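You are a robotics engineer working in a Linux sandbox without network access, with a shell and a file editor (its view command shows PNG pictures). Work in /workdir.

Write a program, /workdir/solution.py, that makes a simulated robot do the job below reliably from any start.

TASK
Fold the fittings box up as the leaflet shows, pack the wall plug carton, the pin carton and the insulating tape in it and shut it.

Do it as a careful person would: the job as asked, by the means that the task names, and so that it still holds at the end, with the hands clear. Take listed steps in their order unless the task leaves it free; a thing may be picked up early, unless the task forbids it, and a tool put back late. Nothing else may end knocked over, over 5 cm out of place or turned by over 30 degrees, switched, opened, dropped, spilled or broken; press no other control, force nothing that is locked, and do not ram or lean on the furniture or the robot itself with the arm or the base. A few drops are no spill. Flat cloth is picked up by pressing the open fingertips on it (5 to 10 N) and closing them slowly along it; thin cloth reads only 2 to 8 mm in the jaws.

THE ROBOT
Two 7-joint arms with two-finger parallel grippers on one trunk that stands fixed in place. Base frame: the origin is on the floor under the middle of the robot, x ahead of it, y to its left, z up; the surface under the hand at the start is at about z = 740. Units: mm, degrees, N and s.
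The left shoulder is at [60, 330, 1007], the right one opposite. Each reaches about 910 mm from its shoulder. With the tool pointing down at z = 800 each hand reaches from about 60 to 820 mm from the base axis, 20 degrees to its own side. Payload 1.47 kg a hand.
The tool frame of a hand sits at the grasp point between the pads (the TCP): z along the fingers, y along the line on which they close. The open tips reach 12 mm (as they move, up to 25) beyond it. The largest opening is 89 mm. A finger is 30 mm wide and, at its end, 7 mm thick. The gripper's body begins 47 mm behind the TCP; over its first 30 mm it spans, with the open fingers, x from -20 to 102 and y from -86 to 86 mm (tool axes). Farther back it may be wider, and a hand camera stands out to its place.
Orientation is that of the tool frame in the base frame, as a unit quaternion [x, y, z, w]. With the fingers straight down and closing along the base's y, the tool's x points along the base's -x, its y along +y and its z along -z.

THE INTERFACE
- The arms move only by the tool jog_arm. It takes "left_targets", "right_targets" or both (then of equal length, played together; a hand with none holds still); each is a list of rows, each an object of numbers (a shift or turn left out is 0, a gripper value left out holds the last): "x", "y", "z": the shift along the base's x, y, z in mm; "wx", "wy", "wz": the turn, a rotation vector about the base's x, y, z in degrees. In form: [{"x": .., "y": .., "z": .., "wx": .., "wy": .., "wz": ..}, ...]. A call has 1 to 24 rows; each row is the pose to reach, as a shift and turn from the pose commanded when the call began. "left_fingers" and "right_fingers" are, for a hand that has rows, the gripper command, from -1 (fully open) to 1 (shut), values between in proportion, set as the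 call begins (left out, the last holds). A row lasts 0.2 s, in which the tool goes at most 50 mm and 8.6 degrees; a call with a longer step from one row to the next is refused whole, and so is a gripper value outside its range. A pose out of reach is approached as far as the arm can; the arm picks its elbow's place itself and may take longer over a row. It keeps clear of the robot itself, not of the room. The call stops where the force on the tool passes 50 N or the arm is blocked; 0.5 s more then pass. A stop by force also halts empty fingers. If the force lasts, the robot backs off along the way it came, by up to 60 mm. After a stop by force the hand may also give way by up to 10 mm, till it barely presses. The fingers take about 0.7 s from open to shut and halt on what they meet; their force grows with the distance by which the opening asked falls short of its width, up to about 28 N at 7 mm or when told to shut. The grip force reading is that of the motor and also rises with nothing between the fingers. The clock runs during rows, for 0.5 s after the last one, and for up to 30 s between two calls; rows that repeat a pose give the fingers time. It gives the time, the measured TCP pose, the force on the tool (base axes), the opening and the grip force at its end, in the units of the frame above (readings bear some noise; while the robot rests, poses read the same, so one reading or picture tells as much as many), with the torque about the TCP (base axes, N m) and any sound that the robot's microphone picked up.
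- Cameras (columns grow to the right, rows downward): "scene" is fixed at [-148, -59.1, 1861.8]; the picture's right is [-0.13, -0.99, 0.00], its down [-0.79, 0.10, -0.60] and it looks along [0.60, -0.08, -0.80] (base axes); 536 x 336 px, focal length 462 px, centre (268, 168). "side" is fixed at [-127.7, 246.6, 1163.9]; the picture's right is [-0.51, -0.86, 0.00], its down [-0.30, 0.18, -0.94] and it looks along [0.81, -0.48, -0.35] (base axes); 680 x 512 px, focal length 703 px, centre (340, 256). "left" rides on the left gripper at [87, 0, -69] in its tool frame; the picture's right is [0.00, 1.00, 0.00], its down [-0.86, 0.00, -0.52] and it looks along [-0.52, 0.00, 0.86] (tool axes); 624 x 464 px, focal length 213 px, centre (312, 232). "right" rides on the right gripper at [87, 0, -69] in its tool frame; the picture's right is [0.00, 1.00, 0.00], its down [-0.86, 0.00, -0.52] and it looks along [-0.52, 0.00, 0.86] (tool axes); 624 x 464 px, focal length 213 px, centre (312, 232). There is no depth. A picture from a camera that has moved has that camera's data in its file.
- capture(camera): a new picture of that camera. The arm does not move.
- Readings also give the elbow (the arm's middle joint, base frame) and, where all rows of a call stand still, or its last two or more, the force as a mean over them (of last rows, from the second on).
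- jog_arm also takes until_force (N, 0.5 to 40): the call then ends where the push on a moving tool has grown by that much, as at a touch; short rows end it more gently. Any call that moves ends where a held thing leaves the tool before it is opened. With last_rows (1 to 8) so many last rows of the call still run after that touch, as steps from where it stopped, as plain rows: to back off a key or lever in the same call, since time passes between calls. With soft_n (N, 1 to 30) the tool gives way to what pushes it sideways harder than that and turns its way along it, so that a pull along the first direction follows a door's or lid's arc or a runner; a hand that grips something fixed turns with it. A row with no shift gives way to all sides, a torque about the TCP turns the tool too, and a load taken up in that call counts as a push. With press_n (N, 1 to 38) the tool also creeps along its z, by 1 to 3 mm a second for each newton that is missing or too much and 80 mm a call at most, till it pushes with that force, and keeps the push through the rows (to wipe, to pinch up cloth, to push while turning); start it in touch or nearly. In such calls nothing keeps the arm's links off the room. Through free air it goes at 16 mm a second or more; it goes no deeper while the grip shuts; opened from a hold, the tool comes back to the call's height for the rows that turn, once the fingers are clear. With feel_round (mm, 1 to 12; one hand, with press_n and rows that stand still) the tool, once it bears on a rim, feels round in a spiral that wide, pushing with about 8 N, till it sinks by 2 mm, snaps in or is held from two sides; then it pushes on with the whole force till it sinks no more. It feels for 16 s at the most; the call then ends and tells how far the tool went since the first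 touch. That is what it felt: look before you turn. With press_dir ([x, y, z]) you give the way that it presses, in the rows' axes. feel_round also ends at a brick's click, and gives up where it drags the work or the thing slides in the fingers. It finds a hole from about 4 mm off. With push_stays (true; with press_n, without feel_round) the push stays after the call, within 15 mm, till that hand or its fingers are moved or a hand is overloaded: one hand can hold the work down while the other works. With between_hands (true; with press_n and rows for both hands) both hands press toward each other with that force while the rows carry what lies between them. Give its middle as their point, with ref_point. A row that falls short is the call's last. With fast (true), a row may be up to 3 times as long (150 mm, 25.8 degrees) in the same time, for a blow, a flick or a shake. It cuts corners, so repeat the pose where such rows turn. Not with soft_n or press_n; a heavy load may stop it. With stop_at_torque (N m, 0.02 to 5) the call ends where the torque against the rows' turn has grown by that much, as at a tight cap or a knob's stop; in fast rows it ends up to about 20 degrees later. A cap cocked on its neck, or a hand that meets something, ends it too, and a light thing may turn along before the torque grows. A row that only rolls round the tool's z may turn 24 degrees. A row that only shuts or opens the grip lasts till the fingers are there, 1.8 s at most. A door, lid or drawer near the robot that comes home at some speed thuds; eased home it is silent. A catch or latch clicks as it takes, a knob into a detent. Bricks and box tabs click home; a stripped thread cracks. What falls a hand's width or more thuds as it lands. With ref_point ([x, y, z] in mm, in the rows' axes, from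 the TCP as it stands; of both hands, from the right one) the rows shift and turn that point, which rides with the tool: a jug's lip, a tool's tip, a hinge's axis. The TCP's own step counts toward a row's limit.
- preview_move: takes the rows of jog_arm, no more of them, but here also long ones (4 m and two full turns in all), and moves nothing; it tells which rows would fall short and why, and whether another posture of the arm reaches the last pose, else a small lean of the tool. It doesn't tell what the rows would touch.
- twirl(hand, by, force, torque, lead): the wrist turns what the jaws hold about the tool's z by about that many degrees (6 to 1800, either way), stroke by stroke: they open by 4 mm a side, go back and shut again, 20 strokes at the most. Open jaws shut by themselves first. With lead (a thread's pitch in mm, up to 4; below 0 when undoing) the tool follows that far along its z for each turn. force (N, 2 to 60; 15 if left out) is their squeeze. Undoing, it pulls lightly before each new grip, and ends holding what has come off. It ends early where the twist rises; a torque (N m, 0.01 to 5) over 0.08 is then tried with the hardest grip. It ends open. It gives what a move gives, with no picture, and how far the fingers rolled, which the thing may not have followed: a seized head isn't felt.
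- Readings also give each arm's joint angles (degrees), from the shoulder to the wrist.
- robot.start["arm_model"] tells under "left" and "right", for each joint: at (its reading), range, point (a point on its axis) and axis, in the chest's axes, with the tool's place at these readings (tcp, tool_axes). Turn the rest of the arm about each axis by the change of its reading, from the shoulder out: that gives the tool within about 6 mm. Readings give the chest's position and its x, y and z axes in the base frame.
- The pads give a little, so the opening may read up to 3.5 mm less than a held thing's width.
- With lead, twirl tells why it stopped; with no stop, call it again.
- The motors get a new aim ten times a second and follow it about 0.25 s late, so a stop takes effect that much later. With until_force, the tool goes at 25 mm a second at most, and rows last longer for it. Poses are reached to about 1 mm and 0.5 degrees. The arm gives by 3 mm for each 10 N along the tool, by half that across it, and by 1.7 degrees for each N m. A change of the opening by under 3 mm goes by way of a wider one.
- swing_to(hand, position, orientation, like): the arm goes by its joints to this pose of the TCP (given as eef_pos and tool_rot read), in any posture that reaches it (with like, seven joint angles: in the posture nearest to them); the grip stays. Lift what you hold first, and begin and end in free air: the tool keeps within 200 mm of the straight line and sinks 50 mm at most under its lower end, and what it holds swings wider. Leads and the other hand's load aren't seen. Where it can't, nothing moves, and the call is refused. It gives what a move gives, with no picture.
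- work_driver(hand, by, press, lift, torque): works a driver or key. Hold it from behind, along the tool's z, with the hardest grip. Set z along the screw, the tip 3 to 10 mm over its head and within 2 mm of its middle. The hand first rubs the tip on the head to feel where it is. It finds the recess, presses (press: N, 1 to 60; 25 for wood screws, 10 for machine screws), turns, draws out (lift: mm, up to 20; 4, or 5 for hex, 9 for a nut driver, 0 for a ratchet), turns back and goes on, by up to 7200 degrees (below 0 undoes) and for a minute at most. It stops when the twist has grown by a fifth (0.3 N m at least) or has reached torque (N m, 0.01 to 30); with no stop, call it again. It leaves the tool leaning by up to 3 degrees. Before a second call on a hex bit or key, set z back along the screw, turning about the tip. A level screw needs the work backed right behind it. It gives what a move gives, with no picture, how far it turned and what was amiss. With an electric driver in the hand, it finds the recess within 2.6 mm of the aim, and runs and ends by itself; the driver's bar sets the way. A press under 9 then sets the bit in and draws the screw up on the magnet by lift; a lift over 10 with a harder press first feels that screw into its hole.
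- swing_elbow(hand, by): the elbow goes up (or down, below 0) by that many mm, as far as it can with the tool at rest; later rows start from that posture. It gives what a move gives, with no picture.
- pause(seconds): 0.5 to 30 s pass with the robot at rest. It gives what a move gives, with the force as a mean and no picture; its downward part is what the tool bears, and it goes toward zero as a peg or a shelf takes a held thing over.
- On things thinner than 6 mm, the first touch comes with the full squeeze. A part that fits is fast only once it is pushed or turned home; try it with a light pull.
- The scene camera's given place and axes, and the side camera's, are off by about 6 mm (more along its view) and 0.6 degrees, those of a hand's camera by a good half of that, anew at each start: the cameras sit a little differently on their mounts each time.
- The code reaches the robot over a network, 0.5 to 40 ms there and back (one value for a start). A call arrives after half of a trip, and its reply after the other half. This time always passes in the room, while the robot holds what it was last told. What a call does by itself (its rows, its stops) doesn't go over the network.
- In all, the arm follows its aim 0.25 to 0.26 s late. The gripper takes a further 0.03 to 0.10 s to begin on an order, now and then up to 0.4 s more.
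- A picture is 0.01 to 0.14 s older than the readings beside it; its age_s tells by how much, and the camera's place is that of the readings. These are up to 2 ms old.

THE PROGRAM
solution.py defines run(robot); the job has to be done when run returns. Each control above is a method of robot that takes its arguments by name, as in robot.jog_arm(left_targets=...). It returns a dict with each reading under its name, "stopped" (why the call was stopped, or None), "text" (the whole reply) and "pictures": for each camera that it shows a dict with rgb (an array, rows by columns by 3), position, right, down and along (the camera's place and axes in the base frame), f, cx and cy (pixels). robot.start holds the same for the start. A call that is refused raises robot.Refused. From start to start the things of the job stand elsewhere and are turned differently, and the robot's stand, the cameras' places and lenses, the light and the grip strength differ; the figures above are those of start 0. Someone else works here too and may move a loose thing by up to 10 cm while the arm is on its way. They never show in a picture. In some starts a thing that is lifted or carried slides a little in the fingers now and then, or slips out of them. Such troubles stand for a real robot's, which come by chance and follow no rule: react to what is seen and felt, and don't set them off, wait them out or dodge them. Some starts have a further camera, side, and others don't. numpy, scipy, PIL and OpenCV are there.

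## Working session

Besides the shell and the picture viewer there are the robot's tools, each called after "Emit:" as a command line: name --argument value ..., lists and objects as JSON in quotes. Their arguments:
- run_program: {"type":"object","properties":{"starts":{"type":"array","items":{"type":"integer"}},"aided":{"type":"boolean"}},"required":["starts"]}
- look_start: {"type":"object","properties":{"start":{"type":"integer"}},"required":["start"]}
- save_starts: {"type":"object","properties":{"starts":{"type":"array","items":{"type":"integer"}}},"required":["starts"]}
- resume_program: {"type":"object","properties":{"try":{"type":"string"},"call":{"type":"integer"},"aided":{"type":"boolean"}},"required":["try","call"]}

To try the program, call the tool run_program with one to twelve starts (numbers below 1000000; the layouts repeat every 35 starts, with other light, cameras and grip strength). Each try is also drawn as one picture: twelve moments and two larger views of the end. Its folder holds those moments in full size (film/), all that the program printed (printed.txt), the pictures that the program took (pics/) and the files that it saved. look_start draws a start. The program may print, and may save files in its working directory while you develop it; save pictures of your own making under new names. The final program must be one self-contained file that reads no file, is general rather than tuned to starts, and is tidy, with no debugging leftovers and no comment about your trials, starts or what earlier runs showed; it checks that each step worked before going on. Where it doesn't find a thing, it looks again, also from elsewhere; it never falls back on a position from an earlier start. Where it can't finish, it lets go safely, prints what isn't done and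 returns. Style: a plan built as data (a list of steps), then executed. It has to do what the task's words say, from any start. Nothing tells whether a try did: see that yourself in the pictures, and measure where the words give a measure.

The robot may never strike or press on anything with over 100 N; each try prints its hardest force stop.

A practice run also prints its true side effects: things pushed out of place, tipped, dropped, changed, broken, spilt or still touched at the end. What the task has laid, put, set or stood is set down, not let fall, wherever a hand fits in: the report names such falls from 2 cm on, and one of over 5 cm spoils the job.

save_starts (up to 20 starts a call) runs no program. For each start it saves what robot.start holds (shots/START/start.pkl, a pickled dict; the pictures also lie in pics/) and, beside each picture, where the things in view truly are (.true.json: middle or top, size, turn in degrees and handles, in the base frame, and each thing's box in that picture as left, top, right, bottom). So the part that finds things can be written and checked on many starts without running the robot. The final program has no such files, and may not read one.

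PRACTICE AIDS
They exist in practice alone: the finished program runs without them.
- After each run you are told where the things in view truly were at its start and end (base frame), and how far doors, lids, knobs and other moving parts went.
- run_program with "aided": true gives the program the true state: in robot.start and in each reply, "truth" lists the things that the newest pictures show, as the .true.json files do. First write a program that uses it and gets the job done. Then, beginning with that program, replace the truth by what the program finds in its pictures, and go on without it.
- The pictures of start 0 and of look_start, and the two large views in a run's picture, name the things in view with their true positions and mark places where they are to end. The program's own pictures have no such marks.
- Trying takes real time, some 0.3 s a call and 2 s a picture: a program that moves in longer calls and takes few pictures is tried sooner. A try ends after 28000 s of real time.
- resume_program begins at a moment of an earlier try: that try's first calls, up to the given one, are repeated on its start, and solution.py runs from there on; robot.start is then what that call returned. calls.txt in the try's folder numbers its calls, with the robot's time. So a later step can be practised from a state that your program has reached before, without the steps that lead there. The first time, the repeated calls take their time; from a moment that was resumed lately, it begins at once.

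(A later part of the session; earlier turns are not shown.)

```bash
cd /workdir; cat w/p1.py w/p2.py
```

```text
"""Folds the fittings box up, packs three things in it and shuts it.

The parts, in their order: poses; the arms; models of the box and the things; finding them in the hand
cameras' pictures; the hands' ways about the box; the steps; and PLAN, the list of steps that run() executes.
Lengths are in mm, angles in degrees, forces in N.
"""
import itertools
import math
from dataclasses import dataclass

import cv2
import numpy as np
from scipy.optimize import least_squares
from scipy.spatial import cKDTree
from scipy.spatial.transform import Rotation

X, Y, Z = np.eye(3)
HANDS = ('left', 'right')
OTHER = {'left': 'right', 'right': 'left'}
SIDE = {'left': -1, 'right': 1}
TIP = 24.3          # the shut fingertips' reach beyond the TCP
WRIST = (0, 0, -247)    # in the tool's axes
WIDE = 88.8         # the largest opening
TOP = 740.0         # the table top's height


class Failed(Exception):
    """A step did not work."""


# ---------------------------------------------------------------- poses

def vec(*values):
    return np.array(values, float)


def unit(v):
    return np.asarray(v, float) / np.linalg.norm(v)


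def cos_sin(degrees):
    return math.cos(math.radians(degrees)), math.sin(math.radians(degrees))


def rot(axis, degrees):
    return cv2.Rodrigues(unit(axis) * math.radians(degrees))[0]


def aim(fingers, camera):
    """The tool's axes from the way the fingers point and the side its camera is on."""
    z = unit(fingers)
    x = unit(camera - z * (camera @ z))
    return np.column_stack([x, np.cross(z, x), z])


def lean(toward, tilt, camera):
    """Fingers down, the camera at one bearing, the wrist then tilted toward another."""
    c, s = cos_sin(toward)
    return rot((-s, c, 0), tilt) @ aim(-Z, vec(*cos_sin(camera), 0))


class Pose:
    """A place and a turn. `a * b` chains poses, `a(points)` maps points, `a + d` shifts."""

    def __init__(self, p=(0, 0, 0), R=None):
        self.p = np.array(p, float)
        self.R = np.eye(3) if R is None else R

    def __mul__(self, other):
        return Pose(self.p + self.R @ other.p, self.R @ other.R)

    def __call__(self, *point):
        return self.p + np.asarray(point[0] if len(point) == 1 else point, float) @ self.R.T

    def __add__(self, shift):
        return Pose(self.p + shift, self.R)

    def inv(self):
        return Pose(-self.R.T @ self.p, self.R.T)

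    @property
    def yaw(self):
        return bearing_of(self.R[:, 0])


def flat(x, y, yaw, z=0.0):
    return Pose((x, y, z), rot(Z, yaw))


def about(point, axis, degrees):
    R = rot(axis, degrees)
    return Pose(point - R @ np.asarray(point, float), R)


def reach_of(width):
    return np.interp(width, (0, WIDE / 2, WIDE), (TIP, TIP - 1.3, 12))


def tip(point, R, width=0.0, finger=0):
    """The TCP pose that puts the fingertips' middle (or that of the +y or -y finger) at a point."""
    return Pose(point - reach_of(width) * R[:, 2] - finger * width / 2 * R[:, 1], R)


def sided(pose, side):
    """A pose meant for the box's left side, mirrored if it is wanted on the right."""
    if side == 'left':
        return pose
    M = np.diag([-1.0, 1, 1])
    return Pose(M @ pose.p, M @ pose.R @ np.diag([1.0, -1, 1]))


def turn_between(a, b):
    return Rotation.from_matrix(b.R @ a.R.T).as_rotvec()


def gap(a, b):
    return np.linalg.norm(a.p - b.p), math.degrees(np.linalg.norm(turn_between(a, b)))


def mix(a, b, t):
    return Pose(a.p + (b.p - a.p) * t, Rotation.from_rotvec(turn_between(a, b) * t).as_matrix() @ a.R)


def steps_between(a, b, step, turn):
    far, angle = gap(a, b)
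    return max(1, math.ceil(max(far / step, angle / turn) - 1e-6))


def along(way, step=25, turn=8):
    """A way's poses with enough others between them."""
    return [mix(a, b, k / n) for a, b in zip(way, way[1:]) for n in [steps_between(a, b, step, turn)] for k in range(n)] + way[-1:]


def wrapped(degrees):
    return (degrees + 180) % 360 - 180


def grid(*axes):
    return np.stack(np.meshgrid(*axes, indexing='ij'), -1)


def bearing_of(v):
    return math.degrees(math.atan2(v[1], v[0]))


def cheapest(options, further, limit=math.inf):
    """The best (penalty, choice) option under a limit, once the penalties from `further(choice, margin)` are added."""
    best = limit, None
    for cost, choice in sorted(options, key=lambda option: option[0]):
        extras = further(choice, best[0] - cost)
        while cost < best[0]:
            extra = next(extras, None)
            if extra is None:
                best = cost, choice
            else:
                cost += extra
    return best


def best_few(options, count):
    return sorted(options, key=lambda option: option[0])[:count]


def box_distance(points, low, high):
    return np.linalg.norm(np.maximum(np.maximum(low - points, points - high), 0), axis=-1)


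def room_between(balls, solid):
    """The least gap between some balls (middle and radius) and a block (pose, low corner, high corner)."""
    pose, low, high = solid
    return (box_distance(pose.inv()(balls[:, :3]), low, high) - balls[:, 3]).min()

# ---------------------------------------------------------------- arms

class Arm:
    """One arm's kinematics, for many postures (rows of joint angles) at a time."""

    HAND = np.array([(*WRIST, 55), (0, 0, -190, 45), (0, 0, -140, 48), (0, -24, -105, 32), (0, 24, -105, 32),
                     (0, -24, -75, 30), (0, 24, -75, 30), (93, 0, -84, 28), (0, 0, 0, 20)], float)
    RADII = np.r_[[78] * 4, [48] * 4, 70, HAND[:, 3]]
    LINKS = 11          # so many of the balls belong to the arm and wrist, the rest to the hand

    def __init__(self, model, chest):
        self.zero, self.limits = np.radians(model['at']), np.radians(model['range'])
        self.points, self.axes = chest(model['point']), np.array([chest.R @ unit(a) for a in model['axis']])
        self.tool = chest * Pose(model['tcp'], np.array(model['tool_axes']).T)
        self.shoulder = self.points[1]
        self.cross = [np.cross(np.eye(3), a) for a in self.axes]

    def chain(self, q):
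        R, t = np.tile(np.eye(3), (len(q), 1, 1)), np.zeros((len(q), 3))
        points, axes = [], []
        for i, K in enumerate(self.cross):
            points.append(R @ self.points[i] + t)
            axes.append(R @ self.axes[i])
            d = (q[:, i] - self.zero[i])[:, None, None]
            R = R @ (np.eye(3) + np.sin(d) * K + (1 - np.cos(d)) * (K @ K))
            t = points[-1] - R @ self.points[i]
        return R @ self.tool.p + t, R @ self.tool.R, np.stack(points, 1), np.stack(axes, 1)

    def follow(self, q, goal, rounds=4, stride=0.25):
        """The least joint motion toward a pose, as the robot makes it, and the miss in mm."""
        for k in range(rounds + 1):
            p, R, points, axes = self.chain(q)
            miss = np.c_[(goal.p - p) / 200, Rotation.from_matrix(goal.R @ R.transpose(0, 2, 1)).as_rotvec()]
            if k == rounds:
                return q, 200 * np.linalg.norm(miss, axis=1)
            Jt = np.concatenate([np.cross(axes, p[:, None] - points) / 200, axes], 2)
            dq = (Jt @ np.linalg.solve(Jt.transpose(0, 2, 1) @ Jt + 0.001 * np.eye(6), miss[..., None]))[..., 0]
            q = q + dq * np.minimum(1, stride / (np.abs(dq).max(1, keepdims=True) + 1e-9))

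    def postures(self, pose):
        """A spread of postures that reach a pose."""
        bearing = bearing_of(pose(WRIST) - self.shoulder) * self.axes[0, 2]
        seeds = [(bearing - 0.8 * swing, lift, swing, 115, fore, bend, roll) for swing in range(-100, 101, 25)
                 for lift in (-25, 35) for fore, bend in ((0, 70), (90, 50), (-90, 50), (0, -50)) for roll in (-90, 90)]
        q, miss = self.follow(np.radians(seeds), pose, 30, 0.4)
        q = (q + math.pi) % math.tau - math.pi
        q = q[(miss < 1) & (self.leeway(q) > 4)]
        return q[np.unique(np.round(q / 0.25), axis=0, return_index=True)[1]]

    @staticmethod
    def fingers(width):
        """Balls (middle and radius, in the tool's axes) round the fingers and their links."""
        y, z = width / 2, reach_of(width)
        knuckle, bend = vec(y + 9, z - 46), vec(*(np.interp(width, (0, WIDE), r) for r in ((48, 82), (-36, -68))))
        balls = [(x, y + 5, z - back, 11) for x in (-8, 8) for back in (7, 20, 33)]
        balls += [(x, *(knuckle + (bend - knuckle) * t), 13) for x in (-7, 7) for t in (0, 0.25, 0.5, 0.75, 1)]
        return np.vstack([balls, balls * vec(1, -1, 1, 1)])

    def stretch(self, pose):
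        return np.linalg.norm(pose(WRIST) - self.shoulder)

    def within_reach(self, pose):
        """A pose, drawn level toward the shoulder if the arm would be nearly straight there."""
        out = pose(WRIST) - self.shoulder
        excess = np.linalg.norm(out[:2]) - math.sqrt(670 ** 2 - out[2] ** 2)
        return pose + -max(excess, 0) * unit(out * (1, 1, 0))

    def leeway(self, q):
        return np.degrees(np.minimum(q - self.limits[:, 0], self.limits[:, 1] - q)).min(1)

    def balls(self, q):
        """The middles of the balls that stand for the arm and the hand."""
        p, R, points, axes = self.chain(q)
        shoulder, elbow, wrist = points[:, 1], points[:, 3], points[:, 5]
        forearm = axes[:, 4] * np.sign(np.sum(axes[:, 4] * (wrist - elbow), 1, keepdims=True))
        links = [shoulder + (elbow - shoulder) * t for t in (0, 0.33, 0.66, 1)] + [wrist - forearm * d for d in (270, 200, 135, 70, 0)]
        return np.concatenate([np.stack(links, 1), p[:, None] + self.HAND[:, :3] @ R.transpose(0, 2, 1)], 1)


class Rig:
    """The robot's two arms: moves by absolute poses, and postures chosen for the work ahead."""

    def __init__(self, robot):
        self.robot, self.last = robot, robot.start
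        chest = Pose(robot.start['chest position'], np.array(robot.start['chest axes']).T)
        self.arm = {h: Arm(robot.start['arm_model'][h], chest) for h in HANDS}
        self.aimed = {h: self.at(h) for h in HANDS}
        self.solids = {}        # name: (pose, low corner, high corner) of what the arms must clear
        self.card = {}          # the same for the box, which they may pass more closely
        self.clicks = 0

    def call(self, control, **arguments):
        reply = getattr(self.robot, control)(**arguments)
        if 'time' in reply:
            self.last = reply
            self.clicks += 'click' in reply['text']
        return reply

    def at(self, hand):
        return Pose(self.last[hand + '_eef_pos'], Rotation.from_quat(self.last[hand + '_tool_rot']).as_matrix())

    def joints(self, hand):
        return np.radians([self.last[hand + '_joint angles']])

    def force(self, hand):
        return np.array(self.last.get(hand + '_mean force', self.last[hand + '_ft_force']))

    def width(self, hand):
        return self.last[hand + '_gripper_width']

    def picture(self, camera):
        return self.call('capture', camera=camera)['pictures'][camera]

    def bulk(self):
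        """Balls (middle and radius) round all of both arms, fingers included."""
        balls = []
        for hand, arm in self.arm.items():
            fingers = arm.fingers(self.width(hand))
            balls += [np.c_[arm.balls(self.joints(hand))[0], arm.RADII + 6][:-1], np.c_[self.at(hand)(fingers[:, :3]), fingers[:, 3]]]
        return np.vstack(balls)

    def wait(self, seconds):
        self.call('pause', seconds=seconds)

    def lags(self, hand):
        return max(gap(self.at(hand), self.aimed[hand])) > 6 + np.linalg.norm(self.force(hand))

    def move(self, ways, widths=None, step=40.0, turn=8.0, **options):
        """Takes the hands through their poses together. Returns why it was stopped, if it was."""
        ways = {h: [way] if isinstance(way, Pose) else list(way) for h, way in ways.items()}
        goals = [{h: way[min(i, len(way) - 1)] for h, way in ways.items()} for i in range(max(map(len, ways.values())))]
        options.update({h + '_fingers': float(np.clip(1 - 2 * w / WIDE, -1, 1)) for h, w in (widths or {}).items()})
        for _ in range(40):
            rows, before = [], self.aimed
            for goal in goals:
                n = max(steps_between(before[h], goal[h], step, turn) for h in ways)
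                rows += [{h: mix(before[h], goal[h], k / n) for h in ways} for k in range(1, n + 1)]
                before = goal
            rows, goals = rows[:24], rows[24:]
            for h in ways:
                shifts = (np.r_[row[h].p - self.aimed[h].p, np.degrees(turn_between(self.aimed[h], row[h]))] for row in rows)
                options[h + '_targets'] = [dict(zip(('x', 'y', 'z', 'wx', 'wy', 'wz'), map(float, s))) for s in shifts]
            held = {h: self.width(h) for h in ways if not widths}
            stopped = self.call('jog_arm', **options)['stopped']
            if stopped:
                self.wait(0.5)
                self.aimed.update({h: self.at(h) for h in ways})
                if 'left the tool' not in stopped or any(self.width(h) < width - 15 for h, width in held.items()):
                    return stopped
                off = [sum(far + 3 * angle for far, angle in (gap(self.aimed[h], row[h]) for h in ways)) for row in rows]
                goals = rows[min(int(np.argmin(off)) + 1, len(rows) - 1):] + goals
                continue
            self.aimed.update(rows[-1])
            if any(map(self.lags, ways)):
                self.wait(1)
            for h in filter(self.lags, ways):
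                self.aimed[h] = self.at(h)
                return f'the {h} arm fell short'
            if not goals:
                return None
        return 'stopped again and again'

    def both(self, ways, widths=None, **options):
        stopped = self.move(ways, widths, **options)
        if stopped:
            raise Failed(stopped)

    def go(self, hand, way, width=None, **options):
        self.both({hand: way}, None if width is None else {hand: width}, **options)

    def grip(self, hand, width):
        self.go(hand, self.aimed[hand], width)

    def let_go(self, hand, width):
        self.move({hand: self.aimed[hand]}, {hand: width})
        self.aimed[hand] = self.at(hand)

    def crowding(self, hand, q, beside=None, whole=False):
        """A penalty for each posture whose links (or hand too) come near the room or the other arm."""
        arm, other = self.arm[hand], self.arm[OTHER[hand]]
        n = None if whole else arm.LINKS
        balls, radii = arm.balls(q)[:, :n], arm.RADII[:n]
        theirs = other.balls(self.joints(OTHER[hand]) if beside is None else beside[None])[0]
        room = (np.linalg.norm(balls[:, :, None] - theirs, axis=3) - other.RADII).min(2)
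        for solids, allowance in ((self.solids, 0), (self.card, 15)):
            for pose, low, high in solids.values():
                room = np.minimum(room, box_distance(pose.inv()(balls), low, high) + allowance)
        room[:, 7:] = np.minimum(room[:, 7:], box_distance(balls[:, 7:] - arm.shoulder, vec(-50, -50, -300), vec(50, 50, 50)))
        return np.maximum(0, 50 - (room - radii).min(1)) ** 2 / 25

    def rate(self, hand, q, way, beside=None):
        """How badly each posture would fare along a way, and the posture in which it would end."""
        arm = self.arm[hand]
        worst = np.zeros((4, len(q)))
        askew = 12 * np.abs(q[:, 1] * np.sin(q[:, 2])) + 8 * (np.abs(q[:, 2]) > 2) + 20 * np.maximum(0, -0.6 - q[:, 1] * np.cos(q[:, 2]))
        askew += 70 * (q[:, 5] < -0.4)
        for a, b in zip(way, way[1:] + way[-1:]):
            n = steps_between(a, b, 48, 8)
            far, angle = gap(a, b)
            for k in range(1, n + 1):
                before, (q, miss) = q, arm.follow(q, mix(a, b, k / n), 3)
                speed = np.degrees(np.abs(q - before)).max(1) * 8 / max(angle / n, far / n / 6, 2)
                worst = np.maximum(worst, [30 * np.maximum(0, miss - 1.5), np.maximum(0, 22 - arm.leeway(q)) ** 2 / 8,
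                                           np.maximum(0, speed - 14) ** 2 / 15, self.crowding(hand, q, beside)])
        return worst.sum(0) + askew + 40 * (q[:, 5] < -0.4), q

    def ease(self, hand, way, beside=None):
        """How badly the best posture would fare along a way; `beside` is a posture of the other arm."""
        q = self.arm[hand].postures(way[0])
        return min(self.rate(hand, q, way, beside)[0].min(), 500) if len(q) else 500

    def ranked_postures(self, hand, way, partner):
        """The best postures in which to begin a way, and their penalties, the swing into them included."""
        arm, now = self.arm[hand], self.joints(hand)
        q = np.vstack([arm.postures(way[0]), arm.follow(now, way[0], 20)[0]])
        floor = min(self.at(hand).p[2], way[0].p[2]) - 25
        swing = np.zeros(len(q))
        for t in np.linspace(0.1, 0.9, 9):
            between = now + (q - now) * t
            p = arm.chain(between)[0]
            astray = np.linalg.norm(p - mix(self.at(hand), way[0], t).p, axis=1)
            swing = np.maximum(swing, self.crowding(hand, between, whole=True) + np.maximum(0, floor - p[:, 2]) + np.maximum(0, astray - 130))
        cost, ends = self.rate(hand, q, way)
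        cost += swing + 2 * np.abs(q - now).max(1)
        best = np.argsort(cost)[:8]
        cost = cost[best] + [sum(self.ease(OTHER[hand], theirs, ends[i]) for theirs in partner) / max(len(partner), 1) for i in best]
        return q[best[np.argsort(cost)]], np.sort(cost)

    def enter(self, hand, way, partner=()):
        """Swings the arm through free air to the first pose of a way, in a posture that suits all of it
        and leaves room for the ways that the other arm is to go next."""
        postures, costs = self.ranked_postures(hand, way, partner)
        for q, cost in zip(postures, costs):
            if cost > min(costs[0] + 60, 400):
                break
            try:
                stopped = self.call('swing_to', hand=hand, position=way[0].p.tolist(), like=np.degrees(q).tolist(),
                                    orientation=Rotation.from_matrix(way[0].R).as_quat().tolist())['stopped']
            except self.robot.Refused:
                continue
            self.aimed[hand] = self.at(hand) if stopped else way[0]
            if stopped:
                raise Failed(stopped)
            return
        raise Failed(f'the {hand} arm finds no way to its work')
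```

```bash
cd /workdir; sed -n 1,480p w/p4.py
```

```text
# ---------------------------------------------------------------- hand ways, in the box's axes, for its left side

FRONT_CREASE, BACK_CREASE = vec(0, -48.6, 1), vec(0, 48.3, 1)
LID_CREASE, TUCK_CREASE = vec(0, 52, 53), vec(0, 56, 147.3)
FLOOR_GRIP = tip((40, -33, 1), aim(Y, X))
FRONT_GRIP = tip((45, -75, 1), aim(rot(Z, 15) @ Y, X))
EARS_GRIP = tip((-77.5, 9, 16), lean(-90, 38, -90))
WALL_GRIP = tip((-78.5, 0, 22), lean(0, 0, -90))
LID_GRIP = tip((-25, 56, 125), rot(X, -3.5) @ lean(0, 0, 180))     # it leans back with the lid, so as not to jerk the box
PACKING_TILT = 10   # a packing hand leans away from the open lid by this much
REFETCH = 80        # the penalty for having to move a thing once more
UPRIGHT = [(-PACKING_TILT, 0)]
IN_TRAY = lean(-90, PACKING_TILT, -90)
GATE = np.array([(215, 45, 36), (150, -5, 45)])     # things are carried round the open lid's side through these points
OVERHANG = 17       # how far the floor's middle is from the table's edge when the blank is gripped
PITCH = 12          # a hand that takes flat card slopes by this much, which keeps its wrist above the robot's base


def poke(u, v, z, tilt, yaw=0, width=0, finger=0):
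    """The fingertips at a point, coming from the left with the camera to the front."""
    return tip((u, v, z), rot(Z, yaw) @ lean(180, tilt, -90), width, finger)


def raised(pose, height):
    return Pose((*pose.p[:2], max(height, pose.p[2])), pose.R)


def under_card(grip):
    """A sloping hand whose open fingers lie above and below flat card, without lifting it."""
    return about(grip(0, 0, TIP), X, -PITCH) * grip + -5 * Z


def front_way(start, end):
    """Raises the front wall while the box goes from one place to another (base axes)."""
    return [mix(start, end, t) * about(FRONT_CREASE, X, -PITCH - (90 - PITCH) * t) * FRONT_GRIP for t in np.linspace(0, 1, 9)]


def floor_way(blank):
    """Comes up to the overhanging blank, reaches in over its front wall and lifts its floor (base axes)."""
    reach = under_card(FLOOR_GRIP)
    return [blank * pose for pose in (reach + vec(0, -80, 100), reach + vec(0, -80, 7), reach, about(BACK_CREASE, X, -PITCH) * FLOOR_GRIP)]


def edge_ways(edge):
    """Folds the back wall against the table's edge (base axes): the way there, the last push, the way back."""
    def held(pitch, d, z):
        return edge * Pose((0, d, z), rot(X, -pitch)) * Pose(-BACK_CREASE) * FLOOR_GRIP

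    def sunk(pitch, angle, off=0):
        c, s = cos_sin(angle)
        return held(pitch, -43 * c - s - off, c - 43 * s)

    there = [held(PITCH, 55, 2), held(22, 30, 1), held(45, -10, 1), held(60, -40, 1)] + [sunk(60, a) for a in (20, 40, 60, 76)]
    back = [sunk(45, 82, 7), sunk(32, 82, 12), held(28, -25, 13)] + [held(PITCH, OVERHANG + 48, z) for z in (13, 1)]
    return there, [sunk(60, a) for a in (82, 86, 90, 94, 98)], back


def ear_ways(back):
    """Pushes an ear round, far past square: the way there and the way out."""
    sign = -1 if back else 1

    def behind(angle, off=0):
        c, s = cos_sin(angle)
        if back:
            radius, tilt, yaw, crease = 32, 57, np.interp(angle, (0, 70, 140), (0, 15, 18)), vec(-78.4, 52.5, 20)
        else:
            radius, tilt, yaw, crease = np.interp(angle, (20, 60, 120, 145), (30, 21, 21, 30)), 45, 0, vec(-78.4, -48.5, 13)
        touch = crease + radius * vec(-c, sign * s, 0) + (1 + off) * vec(-s, -sign * c, 0)
        return poke(*touch + rot(Z, yaw) @ vec(-4, sign * np.clip(angle - 90, -15, 15), 0), tilt, yaw)

    there = [behind(0, 10) + vec(-45, 0, 15), behind(0, 10)] + [behind(a) for a in (20, 40, 60, 75, 90, 105, 120, 135, 150, 172 if back else 165)]
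    return there, [behind(a, 3) for a in (145, 120, 105, 90)] + [behind(90) + vec(-70, 0, 15)]


def ears_pitched(angle):
    """Pitching the pinched ears toward each other draws the back wall upright."""
    return about(vec(-78, -7, 26), X, -angle) * EARS_GRIP + vec(0, 0, -4)


def under_flap(u, z, tilt, width=0):
    return poke(u, 0, z, tilt, 0, width, -1)


def outside_wall(u, z, tilt, width):
    return poke(u, 0, z, tilt, 0, width, 1)


def behind_wing(angle, off=0):
    c, s = cos_sin(angle)
    touch = vec(-72.5, 55, 108) + np.interp(angle, (120, 160), (28, 33)) * vec(-c, -s, 0) + (1 + off) * vec(-s, c, 0)
    R = rot(Z, np.interp(angle, (0, 60, 150), (-15, 0, 15))) @ lean(180, 60, 0)
    return tip(touch + vec(-5 * s, -7 * np.clip((angle - 90) / 20, -1, 1), 0), R)


def tuck_bent(angle):
    return about(TUCK_CREASE, X, angle) * tip((-12, 56, 165), lean(0, 40, 0))


def over_lid(radius, angle, pitch, finger):
    """One of two parted fingertips on an arc about the lid's crease."""
    c, s = cos_sin(angle)
    return tip(LID_CREASE + radius * vec(0, -s, c), lean(-90, pitch, 0), 36, finger)


def lid_way(ajar):
    """Straddles the edge of a lid that leans forward by so much, which curls the tuck in, and draws it down."""
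    arc = [over_lid(87, angle, np.interp(angle, (25, 80), (0, 25)), 1) for angle in np.linspace(ajar + 12, 86, 11)]
    return [arc[0] + rot(X, ajar) @ (50 * Z)] + arc


SIDE_VIEW = poke(-190, 20, 110, 50)
NUDGE = [poke(*point, 58, -20) for point in ((-150, 90, 30), (-74, 90, 24), (-66, 70, 26), (-66, 63, 26), (-66, 63, 26), (-66, 66, 26),
                                             (-66, 70, 26), (-66, 74, 26), (-74, 90, 24), (-160, 90, 30))]
EARS_WAY = [SIDE_VIEW] + [pose for back in (True, False) for way in ear_ways(back) for pose in way]
PINCH_WAY = [EARS_GRIP + 80 * Z, EARS_GRIP, ears_pitched(38)]
ROLL_WAY = [under_flap(-215, 110, 52), under_flap(-215, 12, 52), under_flap(-128, 66, 45), outside_wall(-84, 33, 45, 40), outside_wall(-83, 14, 0, 40)]
WING_IN = [behind_wing(0, 18) + vec(-70, 0, 30), behind_wing(0, 18)] + [behind_wing(a) for a in (10, 30, 50, 70, 90, 110, 130, 150, 164)]
WING_OUT = [behind_wing(a, 4) for a in (150, 125, 100, 85)] + [behind_wing(85) + vec(-70, -10, 40), behind_wing(85) + vec(-110, -10, 130)]
BACKSTOP = [poke(0, 66, 36, 64, -24) + shift for shift in (vec(-190, 10, 90), vec(-130, 30, 20), vec(0, 12, 0), 0)]
TAP = [BACKSTOP[-1] + v * Y for v in (25, 25, 25, -16, -16)]
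TUCK_WAY = [tuck_bent(a) for a in (0, 15, 30, 50, 70, 88, 105)]
PUSH_LID = [over_lid(*row, -1) for row in ((57, 73, 18), (59, 78, 10), (61, 83, 2), (62, 87, -4), (62, 91, -8))]


def for_side(way, side):
    return [sided(pose, side) for pose in way]


HANDY = ((535, 472, 430), (10, -95, 210), (-91, -74, -62))     # x, y and yaw that suit both arms at a table turned -90, -45 and 0
TURNED = flat(362, 205, -130, TOP), flat(388, 205, -112, TOP)  # at a table turned 0, for the left ears and for shutting
LEFT_EARS = [('left', EARS_WAY[::3]), ('left', NUDGE[:4])]
FOLDING = [(hand, for_side(ROLL_WAY, hand)) for hand in HANDS] + [
    ('right', for_side(EARS_WAY[::3], 'right')), ('left', PINCH_WAY), ('right', front_way(Pose(), Pose())[-1:])]
CLOSING = [('left', BACKSTOP), ('right', [sided(LID_GRIP, 'right')] + TUCK_WAY[::3]), ('left', [LID_GRIP + 90 * Z, LID_GRIP])] + [
    (hand, for_side(WING_IN[::3], hand)) for hand in HANDS] + [('right', lid_way(0)[::5] + PUSH_LID[-1:])] + [
    (hand, [Pose((0, 0, z), IN_TRAY) for z in (150, 30)]) for hand in HANDS]


def hand_balls(way, width=0):
    """Balls (middle and radius) round a hand in each pose of a way."""
    balls = np.vstack([Arm.fingers(width), Arm.HAND[:-1]])
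    return np.vstack([np.c_[pose(balls[:, :3]), balls[:, 3]] for pose in way])


def tray_solids(pose, height=193):
    return {'tray': (pose, vec(-80, -50, 0), vec(80, 50, 54)), 'lid': (pose, vec(-110, 48, 0), vec(110, 66, height))}


def card_balls(way, folds):
    """Points all over the card, all along its way."""
    points = np.vstack([part for rim, _ in Box(Pose(), folds).rims() for part in (rim[::2], (rim[::4] + rim.mean(0)) / 2)])
    return np.vstack([np.c_[pose(points), np.zeros(len(points))] for pose in along(way, 25, 5)])


def lowest(balls, table):
    return balls[balls[:, 2] - balls[:, 3] < table + 32]


LOW_WAYS = [for_side(way, hand) for way in (ROLL_WAY[:3], EARS_WAY) for hand in HANDS] + [NUDGE, PINCH_WAY]
HANDS_SWEEP = lowest(np.vstack([hand_balls(along(way)) for way in LOW_WAYS]), 0)


@dataclass
class Carry:
    """A way to move a thing: the hand, its pose on the thing, and the width that it grips."""
    name: str
    hand: str
    grasp: Pose
    width: float

    def way(self, route):
        return [place * self.grasp for place in route]

    def lengthways(self, place):
        """The level direction in which the fingers do not centre the thing."""
        return unit((place * self.grasp).R[:, 0] * (1, 1, 0))

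    def approach(self, place):
        """Two poses over a thing: one in free air, and one from which the camera sees it well."""
        hover = place * self.grasp * Pose((0, 0, -60)) + 50 * Z
        return [hover + 110 * Z, hover]

    def whole_way(self, route):
        return self.approach(route[0]) + self.way(route)

    def slot(self, tray):
        return Pose(tray(THINGS[self.name].slot), tray.R @ IN_TRAY @ self.grasp.R.T)

    def route_to(self, tray, start, side, turn, spot):
        """The thing's poses on its way round one side of the open lid. At a spot it is turned by about so much."""
        turn += wrapped(self.slot(tray).yaw - start.yaw - turn)
        route = [start + 32 * Z] + [Pose(tray(*spot, 32), rot(Z, turn * t) @ start.R) for t in (0, 0.33, 0.66, 1)]
        (wide, level, z), gate = GATE
        onward = [(side * max(side * spot[0], wide), spot[1], z), (side * wide, min(spot[1], level), z), gate * (side, 1, 1)]
        return route + [Pose(tray(point), route[-1].R) for point in onward]

    def route_into(self, tray, side):
        slot, (u, v, _) = self.slot(tray), THINGS[self.name].slot
        return [Pose(tray(*point, 70), slot.R) for point in (GATE[1, :2] * (side, 1), (u, -6), (u, v))] + [slot]


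# ---------------------------------------------------------------- the job

class Job:
    """What is known of the box, the table and the things, and the steps that work on them."""

    def __init__(self, robot):
        self.rig = Rig(robot)
        self.eyes = Eyes(self.rig)
        self.rig.solids['trunk'] = (Pose(), vec(-150, -430, 0), vec(155, 430, 740))
        self.box = self.table = None
        self.edge = self.earing = self.folding = self.closing = None       # the places of the work, in its order
        self.things = {}        # name: pose of each thing that lies on the table
        self.views = []         # the latest pictures of the box

    # ---- looking

    def on_box(self, way, side='left'):
        return self.box.pose * sided(way, side) if isinstance(way, Pose) else [self.on_box(pose, side) for pose in way]

    def nearer(self, point):
        return min(HANDS, key=lambda hand: np.linalg.norm(point - self.rig.arm[hand].shoulder))

    def lookout(self, hand, point, bearing=0, distance=280, tilt=0):
        """A pose from which a hand's camera sees a point; far points are seen with a lean."""
        out = (point - self.rig.arm[hand].shoulder)[:2]
        R = lean(bearing_of(-out), max(tilt, np.interp(np.linalg.norm(out), (450, 900), (0, 45))), bearing_of(out) + bearing)
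        return Pose(point - distance * R[:, 2], R)

    def look_from(self, hand, pose):
        self.rig.enter(hand, [pose])
        self.rig.grip(hand, 0)
        return self.eyes.view(hand)

    def rest(self, *hands):
        for hand in hands:
            home = Pose((390, -410 * SIDE[hand], TOP + 290), lean(0, 0, 0))
            if gap(self.rig.aimed[hand], home)[0] > 20:
                self.rig.enter(hand, [home])

    def views_from(self, hands, rise):
        """What some hands see; those that hold no card go so much higher for it."""
        places = {hand: self.rig.aimed[hand] for hand in hands if rise and not 1 < self.rig.width(hand) < 9}
        if places:
            self.rig.both({hand: pose + rise * Z for hand, pose in places.items()})
        self.rig.wait(0.5)
        views = [self.eyes.view(hand) for hand in hands]
        if places:
            self.rig.both(places)
        return views

    def see(self, hands=HANDS, **spread):
        """Finds the box anew. Creases that are named may be that far from what is expected; returns all angles."""
        spread = {name.replace('_', ' '): value for name, value in spread.items()}
        spread.setdefault('others', 4)
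        for rise in (0, 40, 90):
            self.views = self.views_from(hands, rise)
            fits = [self.eyes.fit(self.views, self.box, spread)]
            if fits[0][1] < 0.6:
                fits.append(self.eyes.fit(self.views, self.eyes.search(self.views, self.box, 120, (-25, 0, 25)), spread))
            box, found = max(fits, key=lambda fit: fit[1])
            if found > 0.3:
                self.settle(box.pose)
                return box.folds
        raise Failed('the box is not to be seen')

    def settle(self, pose):
        """Notes where the box stands, for the arms to keep clear of it."""
        self.box.pose = pose
        if self.box.folds['back']:
            self.rig.card = tray_solids(pose, 54 if self.box.folds['lid'] > 45 else 193)

    def on_table(self, point, margin=0):
        t, d = self.table.inv()(point)[:2]
        return t > margin and margin < d < self.rig.solids['wall'][1][1] - margin and t < 780

    def overboard(self, points):
        """A penalty for carrying a thing through points from which it could fall off the table."""
        return np.maximum(0, 35 - self.table.inv()(points)[:, :2].min(1)).sum() / 2

    def in_box(self, point):
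        return box_distance(self.box.pose.inv()(point)[:2], vec(-70, -42), vec(70, 42)) == 0

    def look_for(self, name):
        """Looks for a thing where it was last seen, then over the box and all along the table."""
        spots = [self.things[name].p] if name in self.things else []
        for spot in spots + [self.box.pose.p] + [self.table(t, d, 0) for t, d in ((100, 280), (550, 230), (100, 80), (330, 250), (750, 200))]:
            hand = self.nearer(spot)
            self.rest(OTHER[hand])
            pose = self.eyes.thing([self.look_from(hand, self.lookout(hand, spot, distance=300))], THINGS[name], TOP, self.on_table)
            if pose:
                self.things[name] = pose
                break
        self.rest(hand)
        return pose

    def find(self, name):
        if not self.look_for(name):
            raise Failed(f'the {name} is not to be found')

    def note_room(self, views):
        self.table = self.eyes.table(views, self.box.pose)
        left, front = self.eyes.stand(views, self.table, self.box.pose) - 10
        self.rig.solids.update(table=(self.table, vec(0, 0, -TOP), vec(1500, 800, -20)),
                               leaflet=(self.table * Pose((left, front, 0), rot(X, -27)), vec(0, 0, 0), vec(1100, 100, 300)),
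                               others=(self.table, vec(695, 220, 0), vec(1500, 600, 110)),
                               wall=(self.table, vec(-1500, front + 195, -TOP), vec(2500, front + 300, 2000)))

    def survey(self):
        """Finds the blank, the table and the things, and from several views how the cameras sit."""
        views = [self.eyes.view(hand, self.rig.robot.start['pictures'][hand]) for hand in HANDS]
        self.box = self.eyes.blank(views)
        if self.box:
            self.note_room(views)
        self.rest('left')
        for attempt in range(3):
            for hand in ('right', 'left'):
                spot = self.box.pose(0, 40, 0) if self.box else vec(550, -250 * SIDE[hand], TOP)
                views += [self.look_from(hand, self.lookout(hand, spot, *how)) for how in ((-65, 310), (65, 240))]
                self.rest(hand)
            self.box = self.eyes.blank(views[-2:]) or self.eyes.blank(views[-4:])
            if self.box:
                self.box, found = self.eyes.fit(views[-4:] if attempt else views, self.box, {'others': 0.3}, calibrate=True)
                if min(self.eyes.fit([view], self.box, {'others': 0.3}, fixed=True)[1] for view in views[-4:]) > 0.5:
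                    break
        else:
            raise Failed('the blank is not to be found')
        self.box = Box(self.box.pose)
        self.note_room(views)
        for name, thing in THINGS.items():
            pose = self.eyes.thing(views, thing, TOP, self.on_table)
            if pose:
                self.things[name] = pose
            else:
                self.find(name)
        self.rest(*HANDS)

    # ---- choosing places

    def easiest(self, places, ways):
        """Of the best few (penalty, place) options, the place at which the arms get through some (hand, way) pairs best."""
        return cheapest(best_few(places, 60), lambda place, _: (self.rig.ease(hand, [place * pose for pose in way]) for hand, way in ways))[1]

    def choose_places(self):
        """Where to fold the back wall, the left ears and the side walls, and where to pack and shut the box.
        At a table beside the robot, the box is turned for the left hand to pass the leaflet."""
        front, sideways = self.table.inv()(self.rig.solids['leaflet'][0].p)[1], self.table.yaw > -30

        def round_about(wanted):
            for x, y, yaw in itertools.product(range(-45, 46, 15), range(-90, 91, 15), range(-8, 9, 4)):
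                place = shifted(wanted, x, y, yaw)
                t, d = self.table.inv()(place([(u, v, 0) for u in (-80, 80) for v in (-50, 55)]))[:, :2].T
                if t.min() > (0 if sideways else 20) and d.min() > (-40 if sideways else -15) and d.max() < front - 130:
                    yield (x ** 2 + (y / 2) ** 2 + (5 * yaw) ** 2) / 35 + max(0, -d.min() - 35 * sideways), place

        def hindrance(place):
            rooms = [room_between(HANDS_SWEEP[::3], THINGS[name].solid(place.inv() * spot)) for name, spot in self.things.items()]
            return 10 * np.sum(np.array(rooms) < 14) + max(0, self.table.inv()(place(-250, 145, 0))[1] - front + 90) / 4

        handy = flat(*(np.interp(self.table.yaw, (-90, -45, 0), values) for values in HANDY), TOP)
        options = [(cost + hindrance(place), place) for cost, place in round_about(handy)]
        self.earing = self.folding = self.closing = self.easiest(options, FOLDING if sideways else FOLDING + LEFT_EARS)
        if sideways:
            self.earing = self.easiest(round_about(TURNED[0]), LEFT_EARS)
            self.closing = TURNED[1]
        gates = GATE * (-1, 1, 1) if sideways else np.vstack([GATE, GATE * (-1, 1, 1)])
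        self.closing = self.easiest([(cost + self.overboard(place(gates)), place) for cost, place in round_about(self.closing)], CLOSING)
        edges = [self.table * flat(t, 0, 0) for t in range(220, 461, 20)]
        self.edge = min(edges, key=lambda edge: gap(edge, self.box.pose)[0] / 8
                        + self.rig.ease('right', self.edge_way(edge * flat(0, OVERHANG, 0), edge)))

    def edge_way(self, blank, edge):
        """All that the right hand does from coming up to the blank until it holds the front wall upright."""
        there, _, back = edge_ways(edge)
        return floor_way(blank) + there[1::2] + back[1:] + front_way(blank, self.earing)[::2]

    # ---- moving things

    def room_for(self, balls, name, tray=None):
        """The least gap between some balls and what stands on the table, one thing aside."""
        solids = [solid for key, solid in (self.rig.solids | (tray_solids(tray) if tray else self.rig.card)).items() if key != 'table']
        solids += [THINGS[key].solid(place) for key, place in self.things.items() if key != name]
        return min(room_between(balls, solid) for solid in solids)

    def grasps(self, name, place, leans, tray=None):
        """Some (penalty, carry) options for taking a thing with a hand that is tilted and turned as given."""
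        thing = THINGS[name]
        bearings = range(0, 360, 45) if thing.round else (0, 180) if tray else (0, 90, 180, 270)
        for hand, bearing, (tilt, skew) in itertools.product(HANDS, bearings, leans):
            width = thing.size[1] if bearing % 180 == 0 else thing.size[0]
            grasp = flat(0, 0, bearing + skew) * tip((-tilt / 7, 0, 6 + 10 * abs(cos_sin(tilt)[1])), lean(180, tilt, 0), width)
            stretch = self.rig.arm[hand].stretch(place * grasp)
            if stretch < 680 and abs(skew) * width < 1400:      # a long side gripped much askew squirts out
                squeeze = max(0, 6 - self.room_for(hand_balls([place * grasp], min(width + 24, WIDE)), name, tray))
                cost = max(tilt, 0) / 4 + skew ** 2 / 10 + (width - thing.size[1]) / 3 + max(0, stretch - 600) / 2 + 12 * squeeze
                yield cost, Carry(name, hand, grasp, width)

    def packing(self, name, start, tray, limit):
        """The penalty and the best choice for taking a thing from above and bringing it into the tray."""
        u, v = tray.inv()(start.p)[:2]
        options = []
        for (cost, carry), side in itertools.product(self.grasps(name, start, UPRIGHT, tray), (-1, 1)):
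            first, last = carry.way([start, carry.slot(tray)])
            outward = [bearing_of(pose.p - self.rig.arm[carry.hand].shoulder) for pose in (first, last)]
            least = wrapped(last.yaw - first.yaw)
            for turn in (least - 360, least, least + 360):
                roll = wrapped(first.yaw - outward[0]) + turn + outward[0] - outward[1]
                if abs(turn) < 260 and abs(roll) < 215:
                    options += [(cost + abs(turn) / 15 + 10 * (side != SIDE[carry.hand]) + k, (carry, side, turn, spot))
                                for k, spot in enumerate(((u, v), (255 * side, v), (255 * side, 60)))]

        def further(choice, _):
            carry, side = choice[:2]
            route = carry.route_to(tray, start, *choice[1:])
            steps = along(route, 40, 20)
            yield self.overboard([place.p for place in steps])
            yield 6 * max(0, 10 - self.room_for(hand_balls(carry.way(steps), carry.width), name, tray))
            yield self.rig.ease(carry.hand, carry.whole_way([start] + route + carry.route_into(tray, side)))

        return cheapest(options, further, limit)

    def free_spots(self, carry, busy):
        """Some (penalty, route) options for setting a thing down where it is clear of some balls, the nearest first."""
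        name, thing, start, arm = carry.name, THINGS[carry.name], self.things[carry.name], self.rig.arm[carry.hand]
        spots = self.table(grid(np.arange(45, 646, 20), np.arange(45, 566, 20), [0]).reshape(-1, 3))
        spots = spots[cKDTree(busy[:, :2]).query(spots[:, :2])[0] > thing.size[1] / 2 + 12]
        for spot, turn in itertools.product(sorted(spots, key=lambda spot: np.linalg.norm(spot - start.p)), (0, -50, 50, -100, 100)):
            swung = bearing_of(spot - arm.shoulder) - bearing_of(start.p - arm.shoulder)
            end = flat(*spot[:2], start.yaw + swung + turn, TOP)
            if not 330 < arm.stretch(end * carry.grasp) < 635:
                continue
            corners = np.c_[end(thing.corners), np.full(len(thing.corners), 5)]
            room = self.room_for(np.vstack([hand_balls(carry.way([end]), carry.width + 24), corners]), name)
            if room > 8 and room_between(busy, thing.solid(end)) > 13:
                route = [mix(start, end, t) + 35 * Z for t in (0.2, 0.4, 0.6, 0.8, 1)] + [end]
                if self.room_for(hand_balls(carry.way(route), carry.width), name) > 8:
                    brink = max(0, 70 - self.table.inv()(spot)[:2].min())
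                    yield np.linalg.norm(spot - start.p) / 25 + abs(turn) / 15 + max(0, 30 - room) / 2 + brink / 3, route

    def parking(self, name, busy, dislike, limit):
        """The best carry and route that move a thing clear of some balls, to where it is easy to pack from."""
        start, options = self.things[name], []
        for tilt in (0, 25, 42, 55, 66):
            grasps = best_few(self.grasps(name, start, [(tilt, skew) for skew in (0, -15, 15, -30, 30)]), 6)
            for cost, carry in best_few([(cost + self.rig.ease(carry.hand, carry.whole_way([start])) / 2, carry) for cost, carry in grasps], 2):
                for extra, route in itertools.islice(self.free_spots(carry, busy), 120 if cost < limit else 0):
                    awkward = min([REFETCH] + [grasp[0] for grasp in self.grasps(name, route[-1], UPRIGHT, self.closing)])
                    options.append((cost + extra + awkward + dislike(route[-1]), (carry, route, awkward)))

        def further(choice, margin):
            carry, route, awkward = choice
            yield self.rig.ease(carry.hand, carry.whole_way([start] + route[-2:]))
            yield self.packing(name, route[-1], self.closing, min(margin + awkward, REFETCH))[0] - awkward

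        choice = cheapest(best_few(options, 60), further, limit)[1]
        return choice and choice[:2]

    def has(self, carry):
        """Whether a hand holds its thing. If not, it draws back and the thing is looked for."""
        rig, hand = self.rig, carry.hand
        if abs(rig.width(hand) - carry.width) < 6:
            return True
        self.things[carry.name] = flat(*rig.at(hand).p[:2], 0, TOP)
        rig.let_go(hand, min(rig.width(hand) + 8, WIDE))
        rig.go(hand, raised(rig.aimed[hand], TOP + 240))
        self.find(carry.name)
        return False

    def take(self, carry, route):
        """Grips a thing by its middle after a last look at it, in a posture that suits its route. Says whether that worked."""
        rig, hand, thing, known = self.rig, carry.hand, THINGS[carry.name], self.things[carry.name]
        wide = min(carry.width + 24, WIDE)
        self.rest(OTHER[hand])
        rig.enter(hand, carry.whole_way([known] + route))
        for again in (True, False):
            above, hover = carry.approach(known)
            rig.go(hand, hover, wide)
            seen = self.eyes.thing(self.views_from([hand], 0), thing, TOP, self.on_table) or known
```

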